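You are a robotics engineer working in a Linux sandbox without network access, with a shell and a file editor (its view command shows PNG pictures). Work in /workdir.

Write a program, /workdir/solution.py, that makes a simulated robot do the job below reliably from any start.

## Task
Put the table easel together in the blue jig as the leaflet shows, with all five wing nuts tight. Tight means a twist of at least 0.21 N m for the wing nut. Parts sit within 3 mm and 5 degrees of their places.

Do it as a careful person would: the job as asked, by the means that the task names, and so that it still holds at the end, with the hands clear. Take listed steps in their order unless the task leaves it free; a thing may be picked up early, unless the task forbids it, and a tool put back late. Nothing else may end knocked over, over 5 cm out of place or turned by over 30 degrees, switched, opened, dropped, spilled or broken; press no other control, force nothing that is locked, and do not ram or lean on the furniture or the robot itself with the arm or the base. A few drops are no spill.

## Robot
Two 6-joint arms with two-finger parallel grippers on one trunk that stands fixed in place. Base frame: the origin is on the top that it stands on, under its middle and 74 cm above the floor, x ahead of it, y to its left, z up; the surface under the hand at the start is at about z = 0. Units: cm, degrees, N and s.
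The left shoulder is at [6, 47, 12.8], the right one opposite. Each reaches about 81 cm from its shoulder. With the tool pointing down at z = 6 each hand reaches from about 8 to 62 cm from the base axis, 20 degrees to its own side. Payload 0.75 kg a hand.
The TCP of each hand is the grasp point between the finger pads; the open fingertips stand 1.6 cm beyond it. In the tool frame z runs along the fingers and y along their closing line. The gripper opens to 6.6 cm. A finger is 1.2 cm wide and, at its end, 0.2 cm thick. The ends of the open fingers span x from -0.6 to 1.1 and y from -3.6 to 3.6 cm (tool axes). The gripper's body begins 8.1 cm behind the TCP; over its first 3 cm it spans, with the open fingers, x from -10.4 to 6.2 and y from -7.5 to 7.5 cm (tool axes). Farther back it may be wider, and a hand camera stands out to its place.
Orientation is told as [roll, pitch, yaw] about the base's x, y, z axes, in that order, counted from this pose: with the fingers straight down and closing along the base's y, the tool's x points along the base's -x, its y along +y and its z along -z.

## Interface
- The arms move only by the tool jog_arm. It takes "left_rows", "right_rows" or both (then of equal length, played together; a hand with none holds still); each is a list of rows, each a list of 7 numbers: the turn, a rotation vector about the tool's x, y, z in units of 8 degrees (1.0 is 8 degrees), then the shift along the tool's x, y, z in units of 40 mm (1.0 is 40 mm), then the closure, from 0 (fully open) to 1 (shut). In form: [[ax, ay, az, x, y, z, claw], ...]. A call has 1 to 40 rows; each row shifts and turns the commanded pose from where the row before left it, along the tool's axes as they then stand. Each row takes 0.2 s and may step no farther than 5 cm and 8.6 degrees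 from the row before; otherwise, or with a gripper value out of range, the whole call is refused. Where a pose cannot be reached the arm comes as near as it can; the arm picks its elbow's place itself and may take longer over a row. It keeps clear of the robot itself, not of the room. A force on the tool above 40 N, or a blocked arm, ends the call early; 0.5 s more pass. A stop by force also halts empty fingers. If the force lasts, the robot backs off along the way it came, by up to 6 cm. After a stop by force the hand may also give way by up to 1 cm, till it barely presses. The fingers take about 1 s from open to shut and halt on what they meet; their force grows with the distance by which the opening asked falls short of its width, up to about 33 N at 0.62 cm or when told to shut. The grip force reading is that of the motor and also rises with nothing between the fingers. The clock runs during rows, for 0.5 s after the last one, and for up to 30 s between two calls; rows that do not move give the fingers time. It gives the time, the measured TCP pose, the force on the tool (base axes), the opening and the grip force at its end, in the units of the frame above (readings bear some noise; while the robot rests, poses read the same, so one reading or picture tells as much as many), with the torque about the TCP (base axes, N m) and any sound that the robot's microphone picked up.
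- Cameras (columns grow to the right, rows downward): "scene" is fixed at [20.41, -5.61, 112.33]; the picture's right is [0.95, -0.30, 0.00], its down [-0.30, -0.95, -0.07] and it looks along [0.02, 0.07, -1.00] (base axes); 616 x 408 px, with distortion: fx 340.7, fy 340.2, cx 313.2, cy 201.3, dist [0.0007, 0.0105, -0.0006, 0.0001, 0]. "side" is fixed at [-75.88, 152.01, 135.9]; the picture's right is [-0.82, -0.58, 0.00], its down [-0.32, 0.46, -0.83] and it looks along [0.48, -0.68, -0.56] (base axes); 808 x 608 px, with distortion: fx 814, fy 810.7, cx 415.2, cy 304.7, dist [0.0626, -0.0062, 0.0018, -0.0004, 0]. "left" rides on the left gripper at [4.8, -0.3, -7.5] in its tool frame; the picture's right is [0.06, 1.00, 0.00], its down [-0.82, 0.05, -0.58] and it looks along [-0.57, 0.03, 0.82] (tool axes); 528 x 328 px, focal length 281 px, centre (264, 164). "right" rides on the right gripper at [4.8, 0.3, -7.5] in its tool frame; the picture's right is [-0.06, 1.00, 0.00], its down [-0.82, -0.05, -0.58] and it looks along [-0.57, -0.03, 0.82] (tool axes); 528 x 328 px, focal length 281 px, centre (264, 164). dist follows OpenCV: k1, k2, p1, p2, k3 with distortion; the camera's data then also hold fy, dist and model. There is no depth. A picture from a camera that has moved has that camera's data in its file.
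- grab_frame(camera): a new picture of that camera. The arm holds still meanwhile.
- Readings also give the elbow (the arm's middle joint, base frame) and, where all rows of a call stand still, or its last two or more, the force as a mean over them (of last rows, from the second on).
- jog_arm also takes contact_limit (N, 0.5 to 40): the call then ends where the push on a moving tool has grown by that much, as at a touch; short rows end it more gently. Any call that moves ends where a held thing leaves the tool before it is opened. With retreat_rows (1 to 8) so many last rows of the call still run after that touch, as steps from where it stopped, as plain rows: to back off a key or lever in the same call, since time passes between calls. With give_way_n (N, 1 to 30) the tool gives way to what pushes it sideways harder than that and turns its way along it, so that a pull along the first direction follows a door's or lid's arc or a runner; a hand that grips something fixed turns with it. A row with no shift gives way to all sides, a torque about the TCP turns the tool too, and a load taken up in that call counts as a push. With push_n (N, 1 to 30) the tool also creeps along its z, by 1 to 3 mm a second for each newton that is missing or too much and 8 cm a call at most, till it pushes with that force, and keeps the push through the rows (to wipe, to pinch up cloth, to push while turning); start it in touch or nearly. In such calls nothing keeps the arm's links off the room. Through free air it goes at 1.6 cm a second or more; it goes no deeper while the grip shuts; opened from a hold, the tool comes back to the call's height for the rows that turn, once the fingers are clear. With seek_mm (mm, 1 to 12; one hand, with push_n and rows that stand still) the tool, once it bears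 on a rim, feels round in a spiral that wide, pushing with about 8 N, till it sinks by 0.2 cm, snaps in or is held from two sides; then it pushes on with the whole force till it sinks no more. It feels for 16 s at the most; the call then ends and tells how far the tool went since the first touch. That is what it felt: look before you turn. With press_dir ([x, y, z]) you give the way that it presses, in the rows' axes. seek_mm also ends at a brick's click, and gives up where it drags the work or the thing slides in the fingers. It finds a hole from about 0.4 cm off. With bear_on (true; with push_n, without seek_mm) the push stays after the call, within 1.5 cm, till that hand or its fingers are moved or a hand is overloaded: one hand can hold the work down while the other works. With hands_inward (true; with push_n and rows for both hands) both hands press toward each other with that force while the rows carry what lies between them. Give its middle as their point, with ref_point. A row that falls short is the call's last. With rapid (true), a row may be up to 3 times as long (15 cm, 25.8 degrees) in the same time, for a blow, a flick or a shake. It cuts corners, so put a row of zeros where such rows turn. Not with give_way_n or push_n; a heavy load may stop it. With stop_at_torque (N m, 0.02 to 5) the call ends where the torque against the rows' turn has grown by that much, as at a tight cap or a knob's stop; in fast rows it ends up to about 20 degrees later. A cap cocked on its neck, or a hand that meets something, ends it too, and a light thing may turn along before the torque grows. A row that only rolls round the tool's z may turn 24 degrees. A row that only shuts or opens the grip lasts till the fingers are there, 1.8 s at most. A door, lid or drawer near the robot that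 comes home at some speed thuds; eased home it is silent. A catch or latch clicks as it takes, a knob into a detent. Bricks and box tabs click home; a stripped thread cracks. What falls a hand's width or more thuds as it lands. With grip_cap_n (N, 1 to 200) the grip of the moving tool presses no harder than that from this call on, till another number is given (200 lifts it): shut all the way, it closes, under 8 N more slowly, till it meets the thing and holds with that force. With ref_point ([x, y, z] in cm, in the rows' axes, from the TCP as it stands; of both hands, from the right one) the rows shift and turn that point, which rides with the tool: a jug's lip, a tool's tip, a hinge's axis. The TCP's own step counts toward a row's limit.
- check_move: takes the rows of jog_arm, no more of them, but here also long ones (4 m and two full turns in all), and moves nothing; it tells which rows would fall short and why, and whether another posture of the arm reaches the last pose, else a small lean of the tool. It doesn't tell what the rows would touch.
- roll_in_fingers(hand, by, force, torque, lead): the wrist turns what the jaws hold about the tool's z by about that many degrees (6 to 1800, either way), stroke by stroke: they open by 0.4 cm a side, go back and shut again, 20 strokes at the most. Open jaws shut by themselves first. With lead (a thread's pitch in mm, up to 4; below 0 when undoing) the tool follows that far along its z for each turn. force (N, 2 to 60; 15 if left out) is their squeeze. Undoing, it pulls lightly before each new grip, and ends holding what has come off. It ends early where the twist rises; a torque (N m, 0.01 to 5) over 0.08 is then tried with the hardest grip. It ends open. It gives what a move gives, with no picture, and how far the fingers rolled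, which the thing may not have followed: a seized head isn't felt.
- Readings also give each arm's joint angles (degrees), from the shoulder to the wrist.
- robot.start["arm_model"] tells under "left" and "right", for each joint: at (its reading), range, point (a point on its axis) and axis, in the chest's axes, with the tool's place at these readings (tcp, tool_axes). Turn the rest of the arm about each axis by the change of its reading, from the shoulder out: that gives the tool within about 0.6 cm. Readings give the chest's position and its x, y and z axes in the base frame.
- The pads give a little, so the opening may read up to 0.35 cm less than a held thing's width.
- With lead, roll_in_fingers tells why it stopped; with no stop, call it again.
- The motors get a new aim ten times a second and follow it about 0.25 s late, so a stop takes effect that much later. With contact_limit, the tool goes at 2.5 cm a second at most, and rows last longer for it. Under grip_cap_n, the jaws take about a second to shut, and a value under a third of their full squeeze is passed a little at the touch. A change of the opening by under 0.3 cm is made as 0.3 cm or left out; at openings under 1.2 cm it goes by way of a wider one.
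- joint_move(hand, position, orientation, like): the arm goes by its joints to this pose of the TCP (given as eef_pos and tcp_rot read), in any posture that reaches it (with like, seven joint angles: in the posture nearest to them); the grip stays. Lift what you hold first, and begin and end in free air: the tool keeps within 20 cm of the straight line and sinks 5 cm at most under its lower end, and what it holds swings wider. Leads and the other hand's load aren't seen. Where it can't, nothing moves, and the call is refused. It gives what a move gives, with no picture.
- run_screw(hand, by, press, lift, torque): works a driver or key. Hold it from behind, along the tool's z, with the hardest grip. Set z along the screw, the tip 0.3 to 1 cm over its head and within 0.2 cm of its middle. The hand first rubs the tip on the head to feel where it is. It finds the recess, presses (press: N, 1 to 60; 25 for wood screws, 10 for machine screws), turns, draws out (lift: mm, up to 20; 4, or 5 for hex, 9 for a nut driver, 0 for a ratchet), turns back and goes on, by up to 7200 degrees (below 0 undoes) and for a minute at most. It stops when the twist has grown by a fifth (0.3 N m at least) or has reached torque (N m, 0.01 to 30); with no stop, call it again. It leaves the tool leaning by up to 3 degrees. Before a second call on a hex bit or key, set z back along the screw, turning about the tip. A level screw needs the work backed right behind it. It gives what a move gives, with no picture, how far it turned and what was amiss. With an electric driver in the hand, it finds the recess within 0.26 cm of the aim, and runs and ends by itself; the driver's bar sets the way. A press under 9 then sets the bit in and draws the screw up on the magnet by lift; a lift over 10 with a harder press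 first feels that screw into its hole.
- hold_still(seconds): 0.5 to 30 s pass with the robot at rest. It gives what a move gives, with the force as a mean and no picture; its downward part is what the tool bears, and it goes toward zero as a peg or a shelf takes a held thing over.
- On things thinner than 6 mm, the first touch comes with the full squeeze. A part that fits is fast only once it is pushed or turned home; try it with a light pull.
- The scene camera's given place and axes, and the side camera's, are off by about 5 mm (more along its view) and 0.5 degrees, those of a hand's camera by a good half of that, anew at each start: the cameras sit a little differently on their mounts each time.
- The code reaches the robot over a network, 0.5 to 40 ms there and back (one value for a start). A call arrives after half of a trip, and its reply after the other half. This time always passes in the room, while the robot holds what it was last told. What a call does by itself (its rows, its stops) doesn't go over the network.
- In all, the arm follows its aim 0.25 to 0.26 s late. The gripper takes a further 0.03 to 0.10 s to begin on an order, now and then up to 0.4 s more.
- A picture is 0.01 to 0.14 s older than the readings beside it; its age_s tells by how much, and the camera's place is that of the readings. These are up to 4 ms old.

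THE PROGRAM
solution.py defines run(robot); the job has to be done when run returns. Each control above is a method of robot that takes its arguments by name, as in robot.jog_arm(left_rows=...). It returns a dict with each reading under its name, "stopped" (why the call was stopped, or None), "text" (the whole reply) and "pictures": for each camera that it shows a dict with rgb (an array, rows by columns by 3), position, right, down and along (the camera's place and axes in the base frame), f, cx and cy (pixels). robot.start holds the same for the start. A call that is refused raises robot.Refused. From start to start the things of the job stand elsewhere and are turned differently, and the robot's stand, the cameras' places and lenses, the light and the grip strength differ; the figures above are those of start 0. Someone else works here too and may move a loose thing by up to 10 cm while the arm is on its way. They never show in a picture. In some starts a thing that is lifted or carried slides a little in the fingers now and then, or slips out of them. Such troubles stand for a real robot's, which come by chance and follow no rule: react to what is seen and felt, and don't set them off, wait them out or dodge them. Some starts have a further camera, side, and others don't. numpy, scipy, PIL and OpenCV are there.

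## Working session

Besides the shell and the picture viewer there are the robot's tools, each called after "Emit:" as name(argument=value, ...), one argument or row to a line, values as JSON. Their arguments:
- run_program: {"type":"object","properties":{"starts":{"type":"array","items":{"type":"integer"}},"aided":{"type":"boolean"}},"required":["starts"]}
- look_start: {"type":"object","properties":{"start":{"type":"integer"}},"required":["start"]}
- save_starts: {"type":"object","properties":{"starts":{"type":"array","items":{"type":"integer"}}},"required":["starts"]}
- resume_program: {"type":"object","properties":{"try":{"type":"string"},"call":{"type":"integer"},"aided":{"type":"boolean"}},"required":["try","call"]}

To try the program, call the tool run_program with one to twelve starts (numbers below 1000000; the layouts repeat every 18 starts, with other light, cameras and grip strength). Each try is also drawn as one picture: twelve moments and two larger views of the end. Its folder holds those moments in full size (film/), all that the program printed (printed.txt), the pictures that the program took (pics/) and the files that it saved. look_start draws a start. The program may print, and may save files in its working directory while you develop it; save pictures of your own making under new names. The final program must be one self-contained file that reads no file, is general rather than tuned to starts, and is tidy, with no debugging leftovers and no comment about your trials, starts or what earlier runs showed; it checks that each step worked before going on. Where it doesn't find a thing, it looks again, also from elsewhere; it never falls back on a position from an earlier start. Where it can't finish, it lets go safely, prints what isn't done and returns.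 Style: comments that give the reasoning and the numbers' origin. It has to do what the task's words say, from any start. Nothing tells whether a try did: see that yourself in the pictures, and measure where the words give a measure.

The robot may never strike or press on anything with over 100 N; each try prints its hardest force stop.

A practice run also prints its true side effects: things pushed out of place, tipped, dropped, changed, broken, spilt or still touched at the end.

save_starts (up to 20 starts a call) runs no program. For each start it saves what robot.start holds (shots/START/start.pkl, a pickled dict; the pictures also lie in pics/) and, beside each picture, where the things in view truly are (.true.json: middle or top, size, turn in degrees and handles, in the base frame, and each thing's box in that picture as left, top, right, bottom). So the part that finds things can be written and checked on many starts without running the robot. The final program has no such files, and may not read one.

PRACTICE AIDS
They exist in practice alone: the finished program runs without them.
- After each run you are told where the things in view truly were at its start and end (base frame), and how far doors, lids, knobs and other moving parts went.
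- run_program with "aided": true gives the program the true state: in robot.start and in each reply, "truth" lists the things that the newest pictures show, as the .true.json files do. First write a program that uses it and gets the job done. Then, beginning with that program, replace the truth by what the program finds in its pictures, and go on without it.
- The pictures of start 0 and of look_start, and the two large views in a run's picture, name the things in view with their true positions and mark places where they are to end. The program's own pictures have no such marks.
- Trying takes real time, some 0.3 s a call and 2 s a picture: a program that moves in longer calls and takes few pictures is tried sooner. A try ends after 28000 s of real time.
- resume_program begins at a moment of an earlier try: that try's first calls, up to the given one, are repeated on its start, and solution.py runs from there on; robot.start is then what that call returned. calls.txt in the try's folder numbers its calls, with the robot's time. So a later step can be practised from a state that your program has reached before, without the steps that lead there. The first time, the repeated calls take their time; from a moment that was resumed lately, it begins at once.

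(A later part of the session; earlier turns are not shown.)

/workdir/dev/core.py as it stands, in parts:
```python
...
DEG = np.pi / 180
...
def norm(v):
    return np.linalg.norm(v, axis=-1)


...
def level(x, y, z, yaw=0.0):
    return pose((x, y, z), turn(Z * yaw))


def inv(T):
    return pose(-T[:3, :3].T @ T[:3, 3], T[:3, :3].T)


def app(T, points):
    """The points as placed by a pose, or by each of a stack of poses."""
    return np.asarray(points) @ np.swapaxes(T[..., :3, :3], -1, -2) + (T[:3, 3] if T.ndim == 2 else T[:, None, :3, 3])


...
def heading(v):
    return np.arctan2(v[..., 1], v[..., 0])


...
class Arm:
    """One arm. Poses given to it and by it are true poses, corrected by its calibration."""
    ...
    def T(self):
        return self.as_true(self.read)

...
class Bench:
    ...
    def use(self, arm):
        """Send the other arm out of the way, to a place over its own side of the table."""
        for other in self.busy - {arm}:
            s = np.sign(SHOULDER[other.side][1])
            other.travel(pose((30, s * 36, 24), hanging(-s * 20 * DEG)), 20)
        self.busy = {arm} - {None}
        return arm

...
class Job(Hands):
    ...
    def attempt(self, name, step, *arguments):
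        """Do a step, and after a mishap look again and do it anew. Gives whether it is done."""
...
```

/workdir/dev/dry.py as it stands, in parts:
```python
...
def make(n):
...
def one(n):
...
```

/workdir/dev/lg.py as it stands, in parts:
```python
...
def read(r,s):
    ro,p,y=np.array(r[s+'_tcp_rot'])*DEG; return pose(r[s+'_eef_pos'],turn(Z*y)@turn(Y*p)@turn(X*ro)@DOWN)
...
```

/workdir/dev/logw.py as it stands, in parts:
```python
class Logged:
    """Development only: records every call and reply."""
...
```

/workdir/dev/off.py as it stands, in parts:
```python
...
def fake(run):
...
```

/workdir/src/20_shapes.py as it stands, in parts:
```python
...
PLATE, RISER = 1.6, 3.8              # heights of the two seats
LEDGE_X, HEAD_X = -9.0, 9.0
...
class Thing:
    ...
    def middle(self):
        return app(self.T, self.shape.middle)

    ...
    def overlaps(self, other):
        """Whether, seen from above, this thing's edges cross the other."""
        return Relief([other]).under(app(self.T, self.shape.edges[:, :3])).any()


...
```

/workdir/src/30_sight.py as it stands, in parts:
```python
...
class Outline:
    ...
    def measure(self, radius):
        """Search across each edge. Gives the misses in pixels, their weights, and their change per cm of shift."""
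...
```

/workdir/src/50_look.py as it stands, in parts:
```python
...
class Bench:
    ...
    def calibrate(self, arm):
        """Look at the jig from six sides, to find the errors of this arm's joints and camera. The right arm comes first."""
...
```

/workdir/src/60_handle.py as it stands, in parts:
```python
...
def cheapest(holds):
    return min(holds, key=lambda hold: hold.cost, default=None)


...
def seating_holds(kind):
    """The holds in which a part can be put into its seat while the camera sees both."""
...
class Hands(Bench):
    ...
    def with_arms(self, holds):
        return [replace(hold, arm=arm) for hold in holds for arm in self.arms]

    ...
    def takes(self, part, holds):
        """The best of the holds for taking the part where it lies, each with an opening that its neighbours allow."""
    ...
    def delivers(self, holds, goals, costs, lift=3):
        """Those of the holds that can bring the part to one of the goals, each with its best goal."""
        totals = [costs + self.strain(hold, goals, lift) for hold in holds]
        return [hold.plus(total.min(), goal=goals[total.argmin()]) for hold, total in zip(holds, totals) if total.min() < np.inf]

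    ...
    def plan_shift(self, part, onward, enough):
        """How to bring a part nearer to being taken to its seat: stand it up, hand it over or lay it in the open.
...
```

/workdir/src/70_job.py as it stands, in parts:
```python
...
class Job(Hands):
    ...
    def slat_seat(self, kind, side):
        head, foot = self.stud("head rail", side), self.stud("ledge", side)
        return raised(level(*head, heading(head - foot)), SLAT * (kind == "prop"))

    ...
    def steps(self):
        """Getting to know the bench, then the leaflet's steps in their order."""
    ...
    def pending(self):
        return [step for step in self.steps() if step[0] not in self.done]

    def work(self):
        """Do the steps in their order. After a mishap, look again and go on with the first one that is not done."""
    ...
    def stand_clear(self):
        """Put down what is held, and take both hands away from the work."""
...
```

```bash
cd /workdir; cat src/50_look.py; cat src/00_head.py
```

```text
# ------------------------------------------------------------------ keeping track of things

LONG_PARTS = {"ledge": 1, "head rail": 1, "leg": 2, "mast": 1, "prop": 1}
RAILS = "ledge", "head rail"


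class Bench:
    """Both arms, and what is known of the things around them."""

    def __init__(self, robot):
        self.jig, self.built, self.loose, self.boards = None, [], [], []
        self.room = Room(self.world)
        self.right, self.left = self.arms = [Arm(robot, side, self.room) for side in ("right", "left")]
        self.busy = set(self.arms)
        self.last_seen = {}
        self.troubles = []      # for each mishap, the name of its step

    def world(self, but=None):
        return [thing for thing in [self.jig] + self.built + self.loose + self.boards if thing and thing is not but]

    def forget(self, thing):
        self.loose = [other for other in self.loose if other is not thing]

    def use(self, arm):
        """Send the other arm out of the way, to a place over its own side of the table."""
        for other in self.busy - {arm}:
            s = np.sign(SHOULDER[other.side][1])
            other.travel(pose((30, s * 36, 24), hanging(-s * 20 * DEG)), 20)
        self.busy = {arm} - {None}
        return arm

    def onlooker(self, point):
        """The arm on a point's side of the table, ready to look; near the middle, the one that is at work."""
        arm = max(self.arms, key=lambda arm: point[1] * np.sign(SHOULDER[arm.side][1]) + 12 * (arm in self.busy))
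        self.use(arm).gape = OPEN
        return arm

    def whim(self, arm):
        """An angle by which to vary a look, so that after a mishap things are seen from elsewhere."""
        return next(arm.whims) * bool(self.troubles)

    # -------------------------------------------------------------- the jig

    def calibrate(self, arm):
        """Look at the jig from six sides, to find the errors of this arm's joints and camera. The right arm comes first."""
        self.use(arm).grip(OPEN)
        known, s = arm is self.left, np.sign(SHOULDER[arm.side][1])
        arm.offsets, arm.shift = np.zeros(6), np.zeros(3)
        middle = np.array([30, -4, PLATE])
        views = [arm.glance(middle, 36, arm.bearing(middle) + next(arm.whims), row=130)]
        arm.calibrate_mount(views)
        seen = find_jig(views[0])
        fit = Fit([(views[0], seen)], [], (2, 2, 2, 4, 4, 4), (20, 16, 12, 10, 8, 6, 4, 3, 2, 2))
        if fit.score < 0.4:
            raise Trouble(f"the {arm.side} camera does not find the jig")
        sightings = [arm.sighting(views[0], seen, fit)]
        if not known:
            self.jig = Thing("jig", seen.T)
        arm.calibrate_joints(sightings, self.jig, known)
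        for x, y, distance, swing, pitch, roll in ((7, 5, 21, -55, 0, 0), (6, -2, 24, 10, -20, 0), (-7, -4, 23, -25, 0, 20),
                                                   (-7, 6, 20, 60, 0, 0), (0, 6, 24, 140, 15, -15)):
            if not known:
                self.room.jig = self.jig.T[:2, 3]
            point = app(self.jig.T, (x, s * y, 2))
            views.append(arm.glance(point, distance, arm.bearing(point) - s * swing * DEG, pitch, roll))
            seen = Thing("jig", self.jig.T)
            fit = Fit([(views[-1], seen)], [], (1, 1, 1, 2, 2, 2), (14, 10, 8, 6, 4, 3, 2, 2))
            if fit.score > 0.5:
                sightings.append(arm.sighting(views[-1], seen, fit))
                arm.calibrate_joints(sightings, self.jig, known)
        arm.calibrate_mount(views)
        misfit = arm.calibrate_joints(sightings, self.jig, known)
        note("calibrated", n=len(sightings), misfit=misfit, jig=self.jig.T[:2, 3])
        # The misfit is in standard deviations.
        if len(sightings) < 4 or misfit > 2.5:
            raise Trouble(f"the {arm.side} camera's views of the jig do not agree")

    def sight_jig(self, view, others=(), anywhere=False):
        """The rigid step that takes the jig, with all that is built in it, to where this view shows it; None if it does not.

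        The step is mostly this posture's share of the calibration error. One too
        large for that means that the jig has slid, and its place is updated."""
        group, rated = [self.jig] + self.built, []
        near, far = ((0.15, 0.15, 0.1, 0.1, 0.1, 0.3), (8, 6, 4, 3, 2, 2)), ((1, 1, 0.1, 0.1, 0.1, 3), (24, 20, 14, 10, 6, 4, 3, 2))
        # A wider search finds false matches more easily, so it has to fit clearly better.
        for handicap, (doubt, radii) in ((0, near), (0.1, far), (0.25, far))[:2 + anywhere]:
            start = find_jig(view).T @ inv(self.jig.T) if handicap > 0.1 else np.eye(4)
            seen = [Thing(thing.kind, start @ thing.T) for thing in group]
            fit = Fit([(view, thing) for thing in seen], seen + self.loose + self.boards + list(others), doubt, radii)
            rated.append((fit.score * min(1, fit.count / (20 + 300 * handicap)) - handicap, fit.count, seen[0].T))
            if rated[-1][0] > 0.55:
                break
        rating, count, T = max(rated, key=lambda entry: entry[0])
        if rating < 0.55 and not anywhere: note("jig", None, view, r=np.array([r[0] for r in rated]), n=count, moved=gap(T, self.jig.T))
        if rating < 0.3:
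            return None
        flat = level(*T[:2, 3], 0, heading(T[:3, 0]))
        if count > 100 and rating > 0.4 and norm(app(flat, self.jig.shape.corners) - self.jig.corners).max() > 0.5:
            slide = flat @ inv(self.jig.T)
            note("JIG SLID", None, view, r=rating, n=count, by=gap(flat, self.jig.T))
            for thing in group:
                thing.T = slide @ thing.T
        return T @ inv(self.jig.T)

    def align(self, views, others=(), anywhere=False):
        """Correct the views' poses by the jig where they show it."""
        placed = []
        for view in views:
            step = self.sight_jig(view, others, anywhere)
            placed += [] if step is None else [(view, inv(step @ self.jig.T) @ view.T)]
        for view, T in placed:
            view.T, view.aligned = self.jig.T @ T, True

    # -------------------------------------------------------------- from afar

    def overview(self, arm, points, yaws):
        """Far pictures of these points, and the plan of the table round them."""
        self.use(arm).gape = OPEN
        views = [arm.glance((*point, 2), 38, yaw, 12, row=60) for point, yaw in zip(points, yaws)]
        if arm.cast is None:
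            # Most of what an overview shows is grey board and grey-green table.
            arm.cast = np.median([np.median(view.tones[view.open, 1]) for view in views])
            for view in views:
                view.cast = arm.cast
        return views, Plan(np.min(points, 0) - 23, np.max(points, 0) + 23, 0.25, self.room)

    def side_view(self, arm):
        s = np.sign(SHOULDER[arm.side][1])
        points = [self.room.jig + (1 + 6 * (-1) ** k, s * (24.5 + 7 * k)) for k in range(4)]
        return self.overview(arm, points, [-s * 90 * DEG] * 4)

    def round_view(self, point):
        arm = self.onlooker(point)
        views, plan = self.overview(arm, [point[:2]] * 3, arm.bearing(point) + np.array([-60, 0, 60]) * DEG + next(arm.whims))
        if norm(point - self.jig.middle) < 22:
            self.align(views, anywhere=True)
        return views, plan

    def survey(self, arm, board, kinds):
        """Find a board and the parts that lie on an arm's side."""
        views, plan = self.side_view(arm)
        if all(thing.kind != board for thing in self.boards):
            self.boards += filter(None, [find_board(board, plan, views, self.world())])
        self.review(views, plan, kinds)

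    def lacking(self, kinds):
        return [kind for kind in kinds if sum(thing.kind == kind for thing in self.built + self.loose) < LONG_PARTS[kind]]

    def review(self, views, plan, kinds=LONG_PARTS):
        """Bring the map up to date: drop what is no longer where it was, and take in what is new."""
        for part in [thing for thing in self.loose if plan.covers(thing.middle) and thing.kind != "washer"]:
            seen = Thing(part.kind, part.T)
            rating = rate_long(seen, views, self.world(part)) if part.kind in LONG_PARTS else 0
            if part.kind in LONG_PARTS: note("still?", part, rating=rating, moved=norm(seen.corners - part.corners).max())
            if rating < 0.4 or norm(seen.corners - part.corners).max() > 1.2:
                self.forget(part)
        tried = []
        while self.lacking(kinds) and len(tried) < 8:
            places = [(share, place) for share, place in find_oblongs(self.lacking(kinds), plan, views, self.world())
                      if share > 0.3 and all(norm(place[:2, 3] - other[:2, 3]) > 1.5 for other in tried)]
            if not places:
                break
            tried.append(places[0][1])
            note("oblong", None, views[len(tried) % len(views)], share=float(places[0][0]), p=tried[-1][:3, 3], yaw=heading(tried[-1][:3, 0]) / DEG)
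            self.identify(tried[-1], self.lacking(kinds))
        self.add_lumps(plan, views)

    def add_lumps(self, plan, views):
        """Warm patches that are neither a known thing nor a rim of one count as lumps."""
        known = [thing for thing in self.built + self.loose if thing.kind in ("nut", "lump")]
        lumps = [lump for lump in find_lumps(plan, views, self.world())
                 if all(norm(lump.middle[:2] - other.middle[:2]) > 2.1 for other in known)]
        if lumps: note("lumps", at=" ".join("%.0f,%.0f,%.0f" % tuple(lump.T[:3, 3]) for lump in lumps))
        self.loose += lumps

    # -------------------------------------------------------------- from near

    def close_views(self, point, distance, yaw, spread, pitch, row):
        """Two pictures of a point, from either side of yaw; none if the camera cannot get there."""
        arm = self.onlooker(point)
        yaw = arm.bearing(point) if yaw is None else min(
            yaw + np.arange(-2, 3) * np.pi, key=lambda either: abs(either - arm.bearing(point)))
        yaw += self.whim(arm) / 2
        try:
            views = [arm.glance(point, distance, yaw + s * spread * DEG, pitch, row=row, floor=10) for s in (-1, 1)]
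        except Unreachable:
            return []
        for board in self.boards:
            seen = Thing(board.kind, board.T)
            fit = Fit([(view, seen) for view in views], self.world(board), (0.4, 0.4, 0.01, 0.02, 0.02, 1), (10, 8, 6, 4, 3, 2))
            if fit.count > 30 and fit.score > 0.4:
                board.T = seen.T
        return views

    def identify(self, place, kinds):
        """Find out which long part lies on an oblong and which way round, with its length across the pictures."""
        views = self.close_views(place[:3, 3], 24, heading(place[:3, 1]), 25, 5, 90)
        rated = []
        # A shadow's edge may lead the fit astray, so it is also begun 1 cm to either side.
        for slack, aside in ((1, 0), (1, 1), (1, -1), (10, 0)):
            rated += [(rate_long(part, views, self.world(), slack) - slack / 100, part) for kind in kinds if views
                      for part in long_guesses(kind, place @ pose(Y * aside), self.room.relief)]
            rating, part = max(rated, key=lambda entry: entry[0], default=(0, None))
            if rating > 0.7:
                break
        if rating > 0.55:
            self.loose.append(part)
        if views: note("is", part, views[0], p=part.middle, tilt=tilt(part.T), all=" ".join("%s%.2f" % (t.kind[:3], r) for r, t in sorted(rated, key=lambda e: -e[0])[:4]), second=dump(views[1]))

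    def examine(self, thing):
        """The wing nut that lies at or near a thing's place, which it replaces in the map; or None."""
        self.forget(thing)
        views = self.close_views(thing.middle, 17, None, 50, -8, 130)
        if not views:
            return None
        plan = Plan(thing.middle[:2] - 7, thing.middle[:2] + 7, 0.25, self.room)
        self.loose = [other for other in self.loose if other.kind != "lump" or norm(other.middle - thing.middle) > 5]
        nut = find_nut(thing.middle, views, self.world())
        self.loose += filter(None, [nut])
        self.add_lumps(plan, views)
        dump(views[1])
        return nut

    def locate_washer(self):
        """Look on its stand or where it last was, then ever farther from there."""
        for washer in [thing for thing in self.loose if thing.kind == "washer"]:
            self.forget(washer)
        board = next((thing for thing in self.boards if thing.kind == "rail board"), self.jig)
        first = self.last_seen.get("washer", app(board.T, STAND))
        grid = first * (1, 1, 0) + np.array(box(np.arange(-4, 5) * 11, np.arange(-7, 8) * 11, (0,)))
        for point in sorted(grid[self.room.on_table(grid)], key=lambda point: norm(point - first))[:30]:
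            point[2] = self.room.relief.under(point, 0.6)
            views = self.close_views(point, 20, None, 40, 0, 100)
            found = [find_washer(view, point, 7, self.world()) for view in views]
            if found: note("washer?", found[0][1], views[0], scores=np.array([f[0] for f in found]), a=found[0][1].middle, b=found[1][1].middle, second=dump(views[1]))
            if found and min(score for score, _ in found) > 0.5 and norm(found[0][1].middle - found[1][1].middle) < 0.8:
                washer = Thing("washer", level(*(found[0][1].T + found[1][1].T)[:3, 3] / 2, heading(board.T[:3, 0])))
                self.loose.append(washer)
                off = (washer.middle - app(board.T, STAND)) * (1, 1, 0)
                if norm(off) < 1.5 and "washer" not in self.last_seen:
                    # Untouched, it marks its stand's place better than the board's far edges do.
                    board.T, washer.T[2, 3] = moved(board.T, off), STAND[2]
                return washer
        raise Trouble("the washer is nowhere to be seen")

    def locate(self, kind, avoid):
        """A loose part of this kind, the nearest to the jig first but last those at places to avoid."""
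        if kind == "washer":
            return self.locate_washer()

        def remoteness(thing):
            # A lump on the jig is most often a rim of what is built there.
            doubtful = thing.kind == "lump" and thing.T[2, 3] > PLATE - 0.1
            shunned = sum(norm((thing.middle - place)[:2]) < 2.5 for place in avoid)
            return norm(thing.middle - self.jig.middle) + 150 * doubtful + 100 * shunned

        front = app(self.jig.T, (-14, 0, 0))
        for search in (None, lambda: self.side_view(self.right), lambda: self.round_view(self.jig.middle),
                       lambda: self.round_view(front), lambda: self.side_view(self.left)):
            if search:
                self.review(*search())
            for _ in range(5):
                parts = [thing for thing in self.loose if thing.kind == kind or (thing.kind, kind) == ("lump", "nut")]
                part = min(parts, key=remoteness, default=None)
                if part is None or (search is None and part.kind == "lump" and part.T[2, 3] > PLATE - 0.1):
                    break
                part = self.examine(part) if kind == "nut" else part
                if part:
                    return part
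        raise Trouble(f"no {kind} is to be seen")

    def refit(self, view, part):
        """Correct a loose part's place by a picture from just above it. Gives whether it is there."""
        world, before = self.world(part), part.middle
        if part.kind == "washer":
            score, seen = find_washer(view, part.T[:3, 3], 0.6, world)
            part.T = moved(part.T, (seen.middle - before) * (1, 1, 0))
            note("hover", part, view, score=score, moved=part.middle - before)
            return score > 0.4
        if part.kind == "nut":
            # Its wings are so thin that their edges are told apart only once the silhouette is in place.
            window = Window(view, before, world)
            area, shift = window.match(part.shape, part.T[:3, :3])
            part.T = moved(part.T, view.point(view.pixel(before + shift @ window.axes), before[2]) - before)
            fit = Fit([(view, part)], world, (0.1, 0.1, 0.01, 0.1, 0.1, 4), (5, 4, 3, 2, 2))
            note("hover", part, view, fit, area=area, moved=part.middle - before)
            return area > 1 and fit.score > 0.3
        fit = Fit([(view, part)], world, (0.5, 0.5, 0.08, 0.4, 0.4, 2), (20, 14, 10, 6, 4, 3, 2, 2))
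        note("hover", part, view, fit, marks=fit.marks, moved=part.middle - before)
        return fit.score > 0.45
"""Put the table easel together in its jig, as the leaflet shows.

The arms' readings are millimetres and degrees off, and the holes have 1 mm of
play. So each arm first calibrates itself on the jig, and every part is aimed
by a hand-camera picture that shows both it and the jig. Things are found by
their colour and measured by fitting solid models to their edges.

A part that cannot be taken straight to its seat is first stood up, pushed into
the open or laid down for the other hand. A nut is started in a firm grip and
then run tight with the fingers as a fork round its wings. Every step ends with
a check by picture or by feel; after a mishap the robot looks again and repeats it,
and a part that has left its seat is laid in anew.
"""
```

```bash
cd /workdir; cat dev/d.py dev/e7.py dev/fake.py dev/dry.py dev/build.py; diff src_038/20_shapes.py src/20_shapes.py; diff src_038/30_sight.py src/30_sight.py
```

```text
import os,time,traceback
np.set_printoptions(precision=2,suppress=True,linewidth=220)
_notes=open('notes.txt','w'); _B=[None]; _n=[0]
NAME={'picture ledge':'ledge','head rail':'head rail','easel leg':'leg','easel mast':'mast','hinged prop':'prop','thick washer':'washer','wing nut':'nut','rail board':'rail board','leg board':'leg board','easel jig':'jig'}
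def _fmt(k,v):
    if isinstance(v,np.ndarray) and v.shape==(6,): v=np.r_[v[:3],v[3:]/DEG]
    if isinstance(v,np.ndarray): return k+'='+','.join(f'{x:.2f}' for x in v.ravel())
    return f'{k}={v:.2f}' if isinstance(v,float) else f'{k}={v}'
def dump(view,part=None):
    _n[0]+=1; W=_B[0].world(part)+([part] if part else [])
    pickle.dump((cv2.imencode('.png',view.rgb)[1],view.opening,view.T,view.tool,view.f,view.centre,[(t.kind,t.T,t is part) for t in W],view.cast),open(f'v{_n[0]:03d}.pkl','wb')); return f'#{_n[0]}'
def note(what,part=None,view=None,fit=None,**kw):
    s=f'[{Logged.calls}|{Logged.clock:.0f}s] {what} '+(part.kind+' ' if part else '')
    if fit is not None: s+=f'{fit.score:.2f}/{fit.count} '
    if view is not None: s+=dump(view,part)+' '
    _notes.write(s+' '.join(_fmt(k,v) for k,v in kw.items())+'\n'); _notes.flush()
def true_things(truth,jigT):
    j=[t for t in truth if t['name']=='easel jig'][0]; C=jigT@inv(level(*j['centre'][:2],0,(j['yaw']+90)*DEG)); out=[]
    for t in truth:
        k=NAME.get(t['name'])
        if not k or k=='jig': continue
        yaw=(t['yaw']+(0 if k in('ledge','head rail','nut','washer') else 90))*DEG; R=turn(Z*yaw)
        if k=='nut' or t['tilt']>60: R=R@turn(X*t['tilt']*DEG)
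        m=SHAPES[k].middle.copy()
        if k=='prop': m=np.array([-1.02,0,.4])
        if k=='rail board': m[2]=.95
        out.append(Thing(k,C@pose(np.array(t['centre'])-R@m,R)))
    return out
def layout_truth(n):
    import json,glob
    T={}
    for f in glob.glob(f'/workdir/shots/{n}/pics/000_*.true.json'):
        for t in json.load(open(f))['things']: T[t['name'],tuple(t['centre'])]=t
    if n==7:
        for t in pickle.load(open('/workdir/dev/truth7.pkl','rb')): T[t['name'],tuple(t['centre'])]=t
    if not any(k[0]=='easel jig' for k in T): T[0]=dict(name='easel jig',yaw=-90,tilt=0,centre=(35.5,-6.6,2) if n in(2,3,7,16) else (35.5,-1.6,2) if n in(4,13,15,17) else (25.5,-6.6,2) if n in(9,10,14) else (30.5,-1.6,2))
    return list(T.values())
def seed(b,robot):
    th=true_things(layout_truth(int(os.getcwd().split('start')[-1].split('_')[0])%18),b.jig.T)
    b.boards=[t for t in th if 'board' in t.kind]; b.loose=[t for t in th if 'board' not in t.kind]
def checkpoint(b,name):
    st={k:v for k,v in b.__dict__.items() if k not in('arms','left','right','busy','room','part','hold')}
    st['_arms']={a.side:{k:v for k,v in a.__dict__.items() if k not in('robot','room')} for a in b.arms}; st['_busy']=[a.side for a in b.busy]; st['_room']=b.room.jig
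    def enc(v):
        if isinstance(v,Thing): return ('Thing',id(v),v.kind,v.T)
        if isinstance(v,list): return [enc(x) for x in v]
        if isinstance(v,dict): return {k:enc(x) for k,x in v.items()}
        return v
    st['_n']=_n[0]
    pickle.dump(enc(st),open(f'ck_{name}.pkl','wb')); note('CHECKPOINT '+name)
def restore(b,path):
    seen={}
    def dec(v):
        if isinstance(v,tuple) and len(v)==4 and isinstance(v[0],str) and v[0]=='Thing': return seen.setdefault(v[1],Thing(v[2],v[3]))
        if isinstance(v,list): return [dec(x) for x in v]
        if isinstance(v,dict): return {k:dec(x) for k,x in v.items()}
        return v
    st=dec(pickle.load(open(path,'rb')))
    for a in b.arms: a.__dict__.update(st['_arms'][a.side])
    b.busy={a for a in b.arms if a.side in st['_busy']}; b.room.jig=st['_room']
    b.__dict__.update({k:v for k,v in st.items() if k[0]!='_'})
def run(robot):
    import traceback
    if not {'left','right'}<=set(robot.start.get('pictures',{})): robot.start['pictures']=pickle.load(open('/workdir/shots/0/start.pkl','rb'))['pictures']
    robot=Logged(robot); b=_B[0]=Job(robot); t0=time.time()
    try: main(b,robot)
    except BaseException: _notes.write(traceback.format_exc(limit=-3))
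    note('end',real=time.time()-t0)
def tr(name,near,r=3):
    for t in Logged.last.get('truth') or []:
        if name in(t['name'],NAME.get(t['name'])) and norm(np.array(t['centre'][:2])-near[:2])<r: return f"{t['centre']}y{t.get('yaw')}t{t.get('tilt')}{t.get('value','')}".replace(' ','')
def nominal(b):
    for t in b.built:
        if t.kind in('ledge','head rail'):
            x,z=(LEDGE_X,PLATE) if t.kind=='ledge' else (HEAD_X,RISER); t.T=level(x,0,z,90*DEG)
    J=level(*b.jig.T[:2,3],0,heading(b.jig.T[:3,0])); old=b.jig.T; b.jig.T=J
    for t in b.built:
        if t.kind in('ledge','head rail'): t.T=J@t.T
    for t in b.built:
        if t.kind in('leg','mast','prop'): t.T=b.slat_seat(int(np.sign(round(app(inv(J),t.T[:3,3])[1]/4))),SLAT*(t.kind=='prop'))
def truth_now(b,kind):
    n=int(os.getcwd().split('start')[-1].split('_')[0])%18
    j=[t for t in layout_truth(n) if t['name']=='easel jig']
    return [t for t in true_things(j+[t for t in Logged.last.get('truth') or [] if t['name']!='easel jig'],b.jig.T) if t.kind==kind]
def why_route(a,route,points):
    aims=np.array(a.course(route,3)); q=joints_of(a.side,aims); sw=app(a.as_true(aims),points); o=~a.room.open_at(sw)
    return f"q{np.flatnonzero(((q<LOWEST)|(q>HIGHEST)).any(0))} wall{sw[o][:1].round()} head{a.room.relief.headroom(sw,1).min():.1f}"
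CAP=3300
class Enough(BaseException): pass
_play=Arm.play
def _capped(s,*a,**k):
    if Logged.clock>CAP: raise Enough()
    return _play(s,*a,**k)
Arm.play=_capped
def main(b,robot): rest(b,-4)
def rest(b,first):
    n=int(os.getcwd().split('start')[-1].split('_')[0])
    if n%6==1:
        old2=Job.middle_nut
        def middle_nut(b):
            old2(b); b.fold(next(t for t in b.built if t.kind=='prop')); b.part=None
        Job.middle_nut=middle_nut
    if n%6==2:
        old3=Hands.plan_shift; done=[]
        def plan_shift(b,part,onward,enough):
            if part.kind=='nut' and not done and 100<tilt(part.T)<130 and abs(part.T[2,0])<.1:
                ground=part.corners[:,2].min()
                h=b.best_shift(part,righting_holds(part,ground),[(0,turn(X*np.pi))])
                if h: done.append(1); note('PRACTICE upside down'); return h
            return old3(b,part,onward,enough)
        Hands.plan_shift=plan_shift
    for k,(name,step,*args) in enumerate(b.steps(),-4):
        if k<first: continue
        if not b.attempt(name,step,*args):
            note('GAVE UP',step=name); b.put_back(); b.free_hands()
            if k<7 or b.troubles>MISHAPS: break
        elif k>=-1: checkpoint(b,str(k+1))
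    b.stand_clear()
"""smoke test of the motion code with an ideal robot"""
exec(open('/workdir/dev/dry.py').read().split("def one(n)")[0])
from scipy.spatial.transform import Rotation as Ro
def note(what,part=None,view=None,fit=None,**kw):
    if what in('TROUBLE','tight','route'): print('  ',what,kw)
def dump(*a): return ''
Logged.last={}
class Fake:
    class Refused(Exception): pass
    def __init__(s,b): s.b=b; s.T={a.side:a.read for a in b.arms}; s.op={a.side:6.6 for a in b.arms}; s.n=0; s.clock=0; s.calls=0
    def jog_arm(s,**kw):
        r=dict(stopped=None,text=''); M=0; s.calls+=1
        for side in s.T:
            for row in kw.get(side+'_rows',[]):
                v=np.array(row); assert norm(v[3:6])*4<=5 and (norm(v[:3])*8<=8.6 or (not v[[0,1,3,4,5]].any() and abs(v[2])*8<=24)) and 0<=v[6]<=1,row
                s.T[side]=s.T[side]@pose(v[3:6]*4,turn(v[:3]*8*DEG)); s.op[side]=OPEN*(1-v[6]); s.clock+=.2
                q=joints_of(side,s.T[side])
                if ((q<LOWEST)|(q>HIGHEST)).any(): print('range',q/DEG)
            if 'stop_at_torque' in kw: s.n+=.5
            y,p,ro=Ro.from_matrix(s.T[side][:3,:3]@DOWN.T).as_euler('ZYX',degrees=True)
            r.update({side+'_tcp_rot':[ro,p,y],side+'_eef_pos':s.T[side][:3,3],side+'_opening':max(s.op[side],s.w),side+'_force':[0,0,0],side+'_ft_torque':[0,0,.5*(s.n>12)]})
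        s.clock+=.5; return r
for n in map(int,sys.argv[1:]):
    b=make(n); F=Fake(b); F.w=0
    for a in b.arms: a.robot=F; a.see=lambda:None
    b.locate=lambda kind,avoid:min([t for t in b.loose if t.kind==kind],key=lambda t:norm(t.middle-b.jig.middle))
    b.refit=lambda v,p:True; b.feel_hold=lambda v:setattr(b.part,'T',b.hold.arm.T@inv(b.hold.G)); b.sight_jig=lambda *a,**k:np.eye(4); b.review=lambda *a:None; b.round_view=lambda p:()
    def examine(p):
        if tilt(p.T)>45: z=p.corners[:,2].min(); p.T=level(*p.T[:3,3],heading(p.T[:3,0]))@pose(R=turn(X*115*DEG*np.sign(p.T[2,1]))); p.T=raised(p.T,z-p.corners[:,2].min())
        return p
    b.examine=examine; b.measure=lambda arm,kind,seat,m=None:Thing(kind,b.jig.T@seat)
    pick=b.pick
    def pk(part,hold): F.w=hold.width-.1; F.n=0; pick(part,hold)
    b.pick=pk; old=b.stroke; c=[0]
    def stroke(*a,**k):
        c[0]+=1
        if c[0] in(4,64): raise Trouble('practice')
        return old(*a,**k)
    b.stroke=stroke; sd=b.set_down; d=[0]
    def set_down(*a):
        d[0]+=1; sd(*a)
        if d[0]==3: raise Trouble('practice 2')
    b.set_down=set_down
    for st in b.steps()[4:]: print(n,st[0],b.attempt(*st),round(F.clock),F.calls)
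    b.stand_clear()
"""offline planning check with true layouts"""
import os,sys,json,pickle,time
os.environ['OMP_NUM_THREADS']='1'; os.chdir('/tmp')
exec(open('/workdir/dev/core.py').read()); exec(open('/workdir/dev/logw.py').read()); exec(open('/workdir/dev/d.py').read())
cv2.setNumThreads(1)
OUT=[]
def note(what,part=None,view=None,fit=None,**kw):
    if what=='plan': OUT.append(f"{part.kind[:3]}:{kw['arm'][0]}{kw['cost']:.1f}/{kw['lean']:.0f}")
    elif what=='shift': OUT.append(f"({kw['arm'][0]}{kw['cost']:.1f} w{kw['w']:.1f} {kw['lean']:.0f}>{kw['then']:.0f} r{kw['rest']:.0f}@{kw['to'][0]:.0f},{kw['to'][1]:.0f})")
    elif what=='route': OUT.append(f"!{kw['faults']}{kw['why']}")
def make(n):
    class Rb: start=pickle.load(open(f'/workdir/shots/{n}/start.pkl','rb'))
    b=Job(Rb); T=layout_truth(n)
    j=[t for t in T if t['name']=='easel jig'][0]; b.jig=Thing('jig',level(*j['centre'][:2],0)); b.room.jig=b.jig.T[:2,3]
    th=true_things(T,b.jig.T); b.boards=[t for t in th if 'board' in t.kind]; b.loose=[t for t in th if 'board' not in t.kind]
    for t in b.loose:
        if t.kind=='washer': t.T=level(*t.T[:3,3],heading((bd:=[x for x in b.boards if x.kind=='rail board'][0]).T[:3,0])); bd.T=moved(bd.T,(t.middle-app(bd.T,STAND))*(1,1,0))
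        if t.kind=='nut': t.T=raised(t.T,-Relief(b.boards).headroom(t.corners))
    return b
def one(n):
    b=make(n); t0=time.time(); OUT.clear()
    def locate(kind,avoid):
        P=[t for t in b.loose if t.kind==kind]
        if not P: raise KeyError(kind)
        return min(P,key=lambda t:norm(t.middle-b.jig.middle)+100*sum(norm(t.middle-p)<2 for p in avoid))
    for a in b.arms:
        def follow(aims,a=a): a.aim=a.read=aims[-1]
        a.follow=follow; a.play=lambda *a,**k:None
    def pick(part,hold):
        a=b.use(hold.arm); a.gape=hold.opening; a.travel(raised(part.T@hold.G,4.5),CARRY+3); b.forget(part); b.hold=hold; a.gape=0
    def lay(goal):
        b.carry(raised(goal,2)); p=b.part; p.T=goal; b.loose.append(p)
        if tilt(goal)<45: p.T=level(*p.T[:2,3],p.corners[:,2].min(),heading(p.T[:3,0]))
        elif p.kind=='nut':
            z=p.corners[:,2].min(); p.T=level(*p.T[:3,3],heading(p.T[:3,0]))@pose(R=turn(X*115*DEG*np.sign(goal[2,1]))); p.T=raised(p.T,z-p.corners[:,2].min())
    def push(part,arm,T,way): OUT.append(f'PUSH{part.kind[:3]}{way.round(1)}lean{180-tilt(T):.0f}'); part.T=moved(part.T,way*.7)
    def inspect(arm,kind,seat): b.part.T=b.jig.T@seat; b.built.append(b.part)
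    b.locate=locate; b.pick=pick; b.lay=lay; b.examine=lambda p:p; b.locate_washer=lambda:b.part; b.set_down=lambda s,d:b.carry(raised(b.jig.T@s,d+2.6)); b.let_go=lambda l:None; b.inspect=inspect; b.screw=lambda *a:0; b.astray=lambda p:(0,0); b.push=push
    for name,step,*args in b.steps()[4:]:
        try: step(*args)
        except (Trouble,KeyError) as e:
            OUT.append(f'<<{e}>>')
            if b.part in b.loose: OUT.append(str(b.part.middle.round(1))+f't{tilt(b.part.T):.0f}'); b.forget(b.part)
    return f'{n} '+' '.join(OUT)+f' {time.time()-t0:.0f}s'
if __name__=='__main__':
    from multiprocessing import Pool
    for s in Pool(2).imap(one,[int(x) for x in sys.argv[1:]] or range(18)): print(s,flush=True)
import sys,glob,re
parts=sorted(glob.glob('/workdir/src/*.py'))
src=''.join(open(f).read() for f in parts)
open('/workdir/dev/core.py','w').write(src)
if len(sys.argv)>1 and sys.argv[1]!='core':
    if sys.argv[1]!='final':
        src+='\n'+open('/workdir/dev/logw.py').read().replace('class Logged','import pickle\nclass Logged')
        for x in sys.argv[1:]: src+='\n'+open(f'/workdir/dev/{x}.py').read()
    else:
        src=''.join(l for l in src.splitlines(True) if not re.match(r'\s*(if .*: )?(note|dump)\(',l))
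        assert not re.search(r'\b(note|dump|tr|why_route)\(|traceback',src)
    open('/workdir/solution.py','w').write(src)
    compile(src,'solution.py','exec')
201a202,205
>     def overlaps(self, other):
>         """Whether, seen from above, this thing's edges cross the other."""
>         return Relief([other]).under(app(self.T, self.shape.edges[:, :3])).any()
> 
29a30
>         self.aligned = False      # whether T has been corrected by the jig
```

```bash
cd /workdir; cat > dev/e7.py <<'EOF'
CAP=3300
class Enough(BaseException): pass
_play=Arm.play
def _capped(s,*a,**k):
    if Logged.clock>CAP: raise Enough()
    return _play(s,*a,**k)
Arm.play=_capped
def main(b,robot):
    b.work(); b.stand_clear(); print('left',[s[0] for s in b.pending()])
EOF
python - <<'EOF'
s=open('/workdir/dev/fake.py').read()
s=s.replace("""    for st in b.steps()[4:]: print(n,st[0],b.attempt(*st),round(F.clock),F.calls)
""","""    b.done={st[0]:None for st in b.steps()[:4]}; b.work(); print(n,list(b.done),b.troubles,round(F.clock),F.calls)
""")
open('/workdir/dev/fake.py','w').write(s)
EOF
python dev/build.py core; time python dev/dry.py 2 8; time python dev/fake.py 4 | tail -12; cat dev/logw.py
```

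```text
2 led:r0.0/0 hea:r0.0/0 (l1.1 w2.0 15>15 r0@36,-7) leg:r0.0/0 leg:l0.0/0 mas:l0.3/20 pro:l0.8/20 was:r0.3/0 (r0.3 w3.2 0>0 r115@40,-32) (r2.3 w3.2 30>53 r32@36,-32) nut:r0.0/0 (r3.7 w3.2 46>37 r32@30,-32) nut:r0.0/0 (r0.2 w3.2 0>0 r115@34,-42) (r2.3 w3.2 30>53 r32@38,-42) nut:r0.1/0 (r2.4 w3.2 30>53 r32@44,-38) nut:r0.0/0 (r3.6 w3.2 15>15 r0@38,-46) nut:r2.0/10 6s
8 led:r0.0/0 hea:r0.0/0 (l0.9 w2.0 0>0 r0@30,-2) leg:r0.0/0 leg:l0.0/0 mas:l0.0/0 pro:l0.0/0 was:r0.1/0 (r0.2 w3.2 0>0 r115@32,-34) (r2.3 w3.2 30>53 r32@36,-34) nut:r0.0/0 (r2.8 w3.2 15>15 r75@26,-26) (r2.3 w3.2 30>53 r32@30,-26) nut:r0.0/0 (r3.1 w3.2 25>51 r39@38,-32) nut:r0.3/4 (r2.4 w3.2 30>53 r32@34,-42) nut:r0.3/4 (r0.3 w3.2 0>0 r118@34,-42) (r0.2 w3.2 0>0 r115@34,-38) (r2.3 w3.2 30>53 r32@36,-34) nut:r6.1/13 7s
Trouble with the right leg: practice 2.
   route {'faults': 3, 'n': 4, 'why': 'q[] wall[[63. 26.  9.]] head2.6'}
   TROUBLE {'step': "the ledge's right nut", 'why': 'practice'}
Trouble with the ledge's right nut: practice.
   TROUBLE {'step': "the ledge's right nut", 'why': 'the nut does not get tight'}
Trouble with the ledge's right nut: the nut does not get tight.
   tight {'k': 0, 'M': np.float64(0.5), 'off': array([-0.,  0., -0.]), 'op': np.float64(1.5), 'lean': np.float64(0.0)}
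   tight {'k': 11, 'M': np.float64(0.5), 'off': array([ 0., -0., -0.]), 'op': np.float64(1.5), 'lean': np.float64(0.0)}
   tight {'k': 11, 'M': np.float64(0.4924038765061052), 'off': array([ 0., -0., -0.]), 'op': np.float64(1.5), 'lean': np.float64(9.99999999999909)}
   tight {'k': 11, 'M': np.float64(0.49627307582066454), 'off': array([ 0., -0., -0.]), 'op': np.float64(1.5), 'lean': np.float64(6.999999999996476)}
   tight {'k': 11, 'M': np.float64(0.49878202512991204), 'off': array([ 0.,  0., -0.]), 'op': np.float64(1.5), 'lean': np.float64(4.000000000000142)}
4 ['calibrating the right arm', 'looking over the right side', 'calibrating the left arm', 'looking over the left side', 'the ledge', 'the head rail', 'the right leg', 'the left leg', 'the mast', 'the prop', 'the washer', "the ledge's right nut", "the head rail's right nut", 'the middle nut', "the ledge's left nut", "the head rail's left nut"] ['the right leg', "the ledge's right nut", "the ledge's right nut"] 1498 1181
class Logged:
    """Development only: records every call and reply."""
    calls = 0; clock = 0; last = {}
    def __init__(s, robot):
        s._r = robot; s.start = robot.start; s.Refused = robot.Refused
        s._f = open('log.pkl', 'wb'); s._put('start', {}, robot.start)
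    def _put(s, name, kw, r):
        r = dict(r)
        if 'pictures' in r: r['pictures'] = {c: {k: v for k, v in p.items() if k != 'rgb'} for c, p in r['pictures'].items()}
        pickle.dump((name, kw, r), s._f); s._f.flush()
    def note(s, name, **kw): s._put('note', {'name': name}, kw)
    def __getattr__(s, name):
        fn = getattr(s._r, name)
        def call(**kw):
            r = fn(**kw); Logged.calls += 1; Logged.clock = r.get('clock', Logged.clock); Logged.last = r; s._put(name, kw, r); return r
        return call
real	0m7.589s
user	0m12.599s
sys	0m0.481s

real	0m9.326s
user	0m9.141s
sys	0m0.186s
```

```bash
cd /workdir; ls runs | tail -14; grep -n "" runs/038_start278/calls.txt | sed -n '290,345p' | cut -c1-120; cat runs/038_start278/printed.txt | head -20
```

```text
037_start269
037_start270
038_start271
038_start272
038_start273
038_start274
038_start275
038_start276
038_start277
038_start278
038_start279
038_start280
038_start281
038_start282
290:290 364.4 s jog_arm
291:291 365.4 s jog_arm
292:292 366.3 s jog_arm
293:293 367.2 s jog_arm
294:294 368.1 s jog_arm
295:295 369.4 s jog_arm
296:296 371.1 s jog_arm
297:297 374.9 s jog_arm
298:298 374.9 s grab_frame
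299:299 375.9 s jog_arm
300:300 376.8 s jog_arm
301:301 377.7 s jog_arm
302:302 378.6 s jog_arm
303:303 379.6 s jog_arm
304:304 380.5 s jog_arm
305:305 381.4 s jog_arm
306:306 382.3 s jog_arm
307:307 383.2 s jog_arm
308:308 384.1 s jog_arm
309:309 384.1 s grab_frame
310:310 385.1 s jog_arm
311:311 386.0 s jog_arm
312:312 386.9 s jog_arm
313:313 387.9 s jog_arm
314:314 388.8 s jog_arm
315:315 389.7 s jog_arm
316:316 390.6 s jog_arm
317:317 391.5 s jog_arm
318:318 392.4 s jog_arm
319:319 393.4 s jog_arm
320:320 394.3 s jog_arm
321:321 395.2 s jog_arm
322:322 396.1 s jog_arm
323:323 397.0 s jog_arm
324:324 397.9 s jog_arm
325:325 398.9 s jog_arm
326:326 399.8 s jog_arm
327:327 400.7 s jog_arm
328:328 401.6 s jog_arm
329:329 402.6 s jog_arm
330:330 403.5 s jog_arm
331:331 404.4 s jog_arm
332:332 405.3 s jog_arm
333:333 405.3 s grab_frame
334:334 407.5 s jog_arm
335:335 409.5 s jog_arm
336:336 412.6 s jog_arm
337:337 412.6 s grab_frame
338:338 415.4 s jog_arm
339:339 415.4 s grab_frame
340:340 419.3 s jog_arm
341:341 421.8 s jog_arm
342:342 421.8 s grab_frame
343:343 422.7 s jog_arm
344:344 423.7 s jog_arm
345:345 424.6 s jog_arm
Trouble with the ledge: the right arm was stopped in row 6 (right hand): the held thing left the tool; the commanded pose is now the measured one.
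Trouble with the mast: the mast is not in its seat.
Trouble with the mast: the mast is not in its seat.
Trouble with the mast: the mast is not in its seat.
Trouble with the mast: the mast does not go into its seat.
Trouble with the mast: the mast is not in its seat.
Trouble with the mast: the mast is not in its seat.
Trouble with the mast: the mast is not in its seat.
Not done: the mast, the prop, the washer, the ledge's right nut, the head rail's right nut, the middle nut, the ledge's left nut, the head rail's left nut.
```

```bash
cd /workdir; cat > dev/e8.py <<'EOF'
def main(b,robot):
    S=b.steps()
    b.calibrate(b.right)
    for kind,x,z in (('ledge',LEDGE_X,PLATE),('head rail',HEAD_X,RISER)):
        b.built.append(Thing(kind,b.jig.T@level(x,0,z,90*DEG))); b.done['the '+kind]=b.built[-1]
    seat=b.slat_seat('leg',-1); b.built.append(Thing('leg',seat)); b.done['the right leg']=b.built[-1]
    S[1][1](*S[1][2:]); S[2][1](*S[2][2:]); S[3][1](*S[3][2:])
    for s in S[:4]: b.done[s[0]]=None
    b.loose=[t for t in b.loose if not (t.kind=='lump' and abs(t.middle[1]-b.jig.middle[1])<14)]
    b.measure(b.use(b.right),'leg',inv(b.jig.T)@seat)
    b.steps=lambda:S[:9]
    b.work(); b.stand_clear(); print('left',[s[0] for s in b.pending()])
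EOF
python dev/build.py d e7 e8; cat > /tmp/chk.py <<'EOF'
exec(open('/workdir/dev/dry.py').read().split("def one(n)")[0])
b=make(8)
for kind,x,z in (('ledge',LEDGE_X,PLATE),('head rail',HEAD_X,RISER)):
    b.loose=[t for t in b.loose if t.kind!=kind]; b.built.append(Thing(kind,b.jig.T@level(x,0,z,90*DEG)))
leg=min([t for t in b.loose if t.kind=='leg'],key=lambda t:norm(t.middle-b.jig.middle)); leg.T=b.slat_seat('leg',-1)
hr=b.built.pop(); seat=hr.T; hr.T=level(48,-4.3,0,85*DEG); b.loose.append(hr)
print(b.jig.T[:3,3],'overlap',leg.overlaps(Thing('head rail',seat)),[ (t.kind,bool(t.overlaps(Thing('head rail',seat)))) for t in b.loose])
b.wanted='head rail'
h=b.plan_shift(leg,(),np.inf); print(h and (h.arm.side,h.cost,app(h.goal,leg.shape.middle),heading(h.goal[:3,0])/DEG))
if h: leg.T=h.goal
goals=[b.jig.T@level(HEAD_X,0,RISER,s*90*DEG) for s in (1,-1)]
onward=b.delivers(b.with_arms(seating_holds('head rail')),np.array(goals),0,4)
d=cheapest(b.takes(hr,onward)); print('direct',d and (d.arm.side,d.cost))
h=b.plan_shift(hr,onward,4); print('shift',h and (h.arm.side,h.cost,h.width,app(h.goal,hr.shape.middle),heading(h.goal[:3,0])/DEG))
EOF
python /tmp/chk.py
```

```text
[30.5 -1.6  0. ] overlap True [('leg', False), ('leg', True), ('mast', False), ('prop', False), ('washer', False), ('nut', False), ('nut', False), ('nut', False), ('nut', False), ('nut', False), ('head rail', False)]
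('right', np.float64(0.45145634634202425), array([ 30.5, -26.6,   1.7]), np.float64(0.0))
direct None
shift ('right', np.float64(6.589025122661537), 0.5, array([30.5 , -1.6 ,  3.45]), np.float64(90.0))
```

Emit:
resume_program(
  try="038_start278",
  call=339,
  aided=true,
)

```text
start 278: the program ran to its end; ended at 422 s after 4 calls; force stops 0; side effects: none; picture: runs/039_start278/film.png
truly, at the start (base frame, cm): picture ledge middle [32.5, -25.8, 3.8], turned 5.0 degrees; head rail middle [32.9, -31.0, 3.0], turned 5.0 degrees; easel leg middle [31.9, 39.9, 1.7], turned -89.0 degrees; easel leg middle [32.1, 34.3, 1.7], turned -89.0 degrees; easel mast middle [32.3, 28.7, 1.7], turned -89.0 degrees; hinged prop middle [42.3, 23.3, 1.5], turned -89.0 degrees; thick washer middle [42.6, -39.0, 2.1], turned -85.0 degrees; wing nut middle [18.5, -34.9, 0.9], turned 50.0 degrees; wing nut middle [24.5, -45.3, 1.6], turned 23.0 degrees; wing nut middle [40.7, -42.7, 1.6], turned -158.0 degrees; wing nut middle [46.5, -37.6, 1.6], turned -110.0 degrees; wing nut middle [28.1, -35.7, 1.6], turned -34.0 degrees; easel jig middle [30.5, -1.6, 2.4], turned -90.0 degrees; easel leaflet middle [60.9, -1.1, 13.3], turned -91.0 degrees; prop leg middle [30.2, 23.1, 1.6], turned to 0.0 degrees (shut 0.0, open 30.0); rail board middle [33.2, -33.8, 1.0], turned -85.0 degrees
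truly, at the end (base frame, cm): picture ledge middle [21.5, -1.6, 4.3], turned -90.0 degrees; head rail middle [48.0, -4.3, 1.9], turned 85.0 degrees; easel leg middle [31.9, 39.9, 1.7], turned -89.0 degrees; easel leg middle [28.9, -9.4, 5.5], turned -80.0 degrees; easel mast middle [32.3, 28.7, 1.7], turned -89.0 degrees; hinged prop middle [42.3, 23.3, 1.5], turned -89.0 degrees; thick washer middle [42.6, -39.0, 2.1], turned -85.0 degrees; wing nut middle [18.5, -34.9, 0.9], turned 50.0 degrees; wing nut middle [24.5, -45.3, 1.6], turned 23.0 degrees; wing nut middle [46.5, -37.6, 1.6], turned -110.0 degrees; easel leaflet middle [60.9, -1.1, 13.3], turned -91.0 degrees; leg board middle [32.2, 31.5, 0.6], turned -89.0 degrees; prop leg middle [30.2, 23.1, 1.6], turned to 0.0 degrees (shut 0.0, open 30.0); easel jig middle [30.5, -1.6, 2.4], turned -90.0 degrees; blue team shirt middle [60.4, 37.0, 3.1], its own corners (two of the hem, then the upper outer ends) [[63.6, 38.2, 0.9], [61.0, 38.8, 0.1], [54.6, 45.7, 0.1], [63.1, 27.1, 0.2]], the middle of its top edge [56.0, 35.4, 0.2], 21% lying open; rail board middle [33.2, -33.8, 1.0], turned -85.0 degrees
truly, parts that move: prop leg turns from 0 (shut) to 30 (open) degrees: 0 at the start, 0 to 0 on the way, 0 at the end
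```

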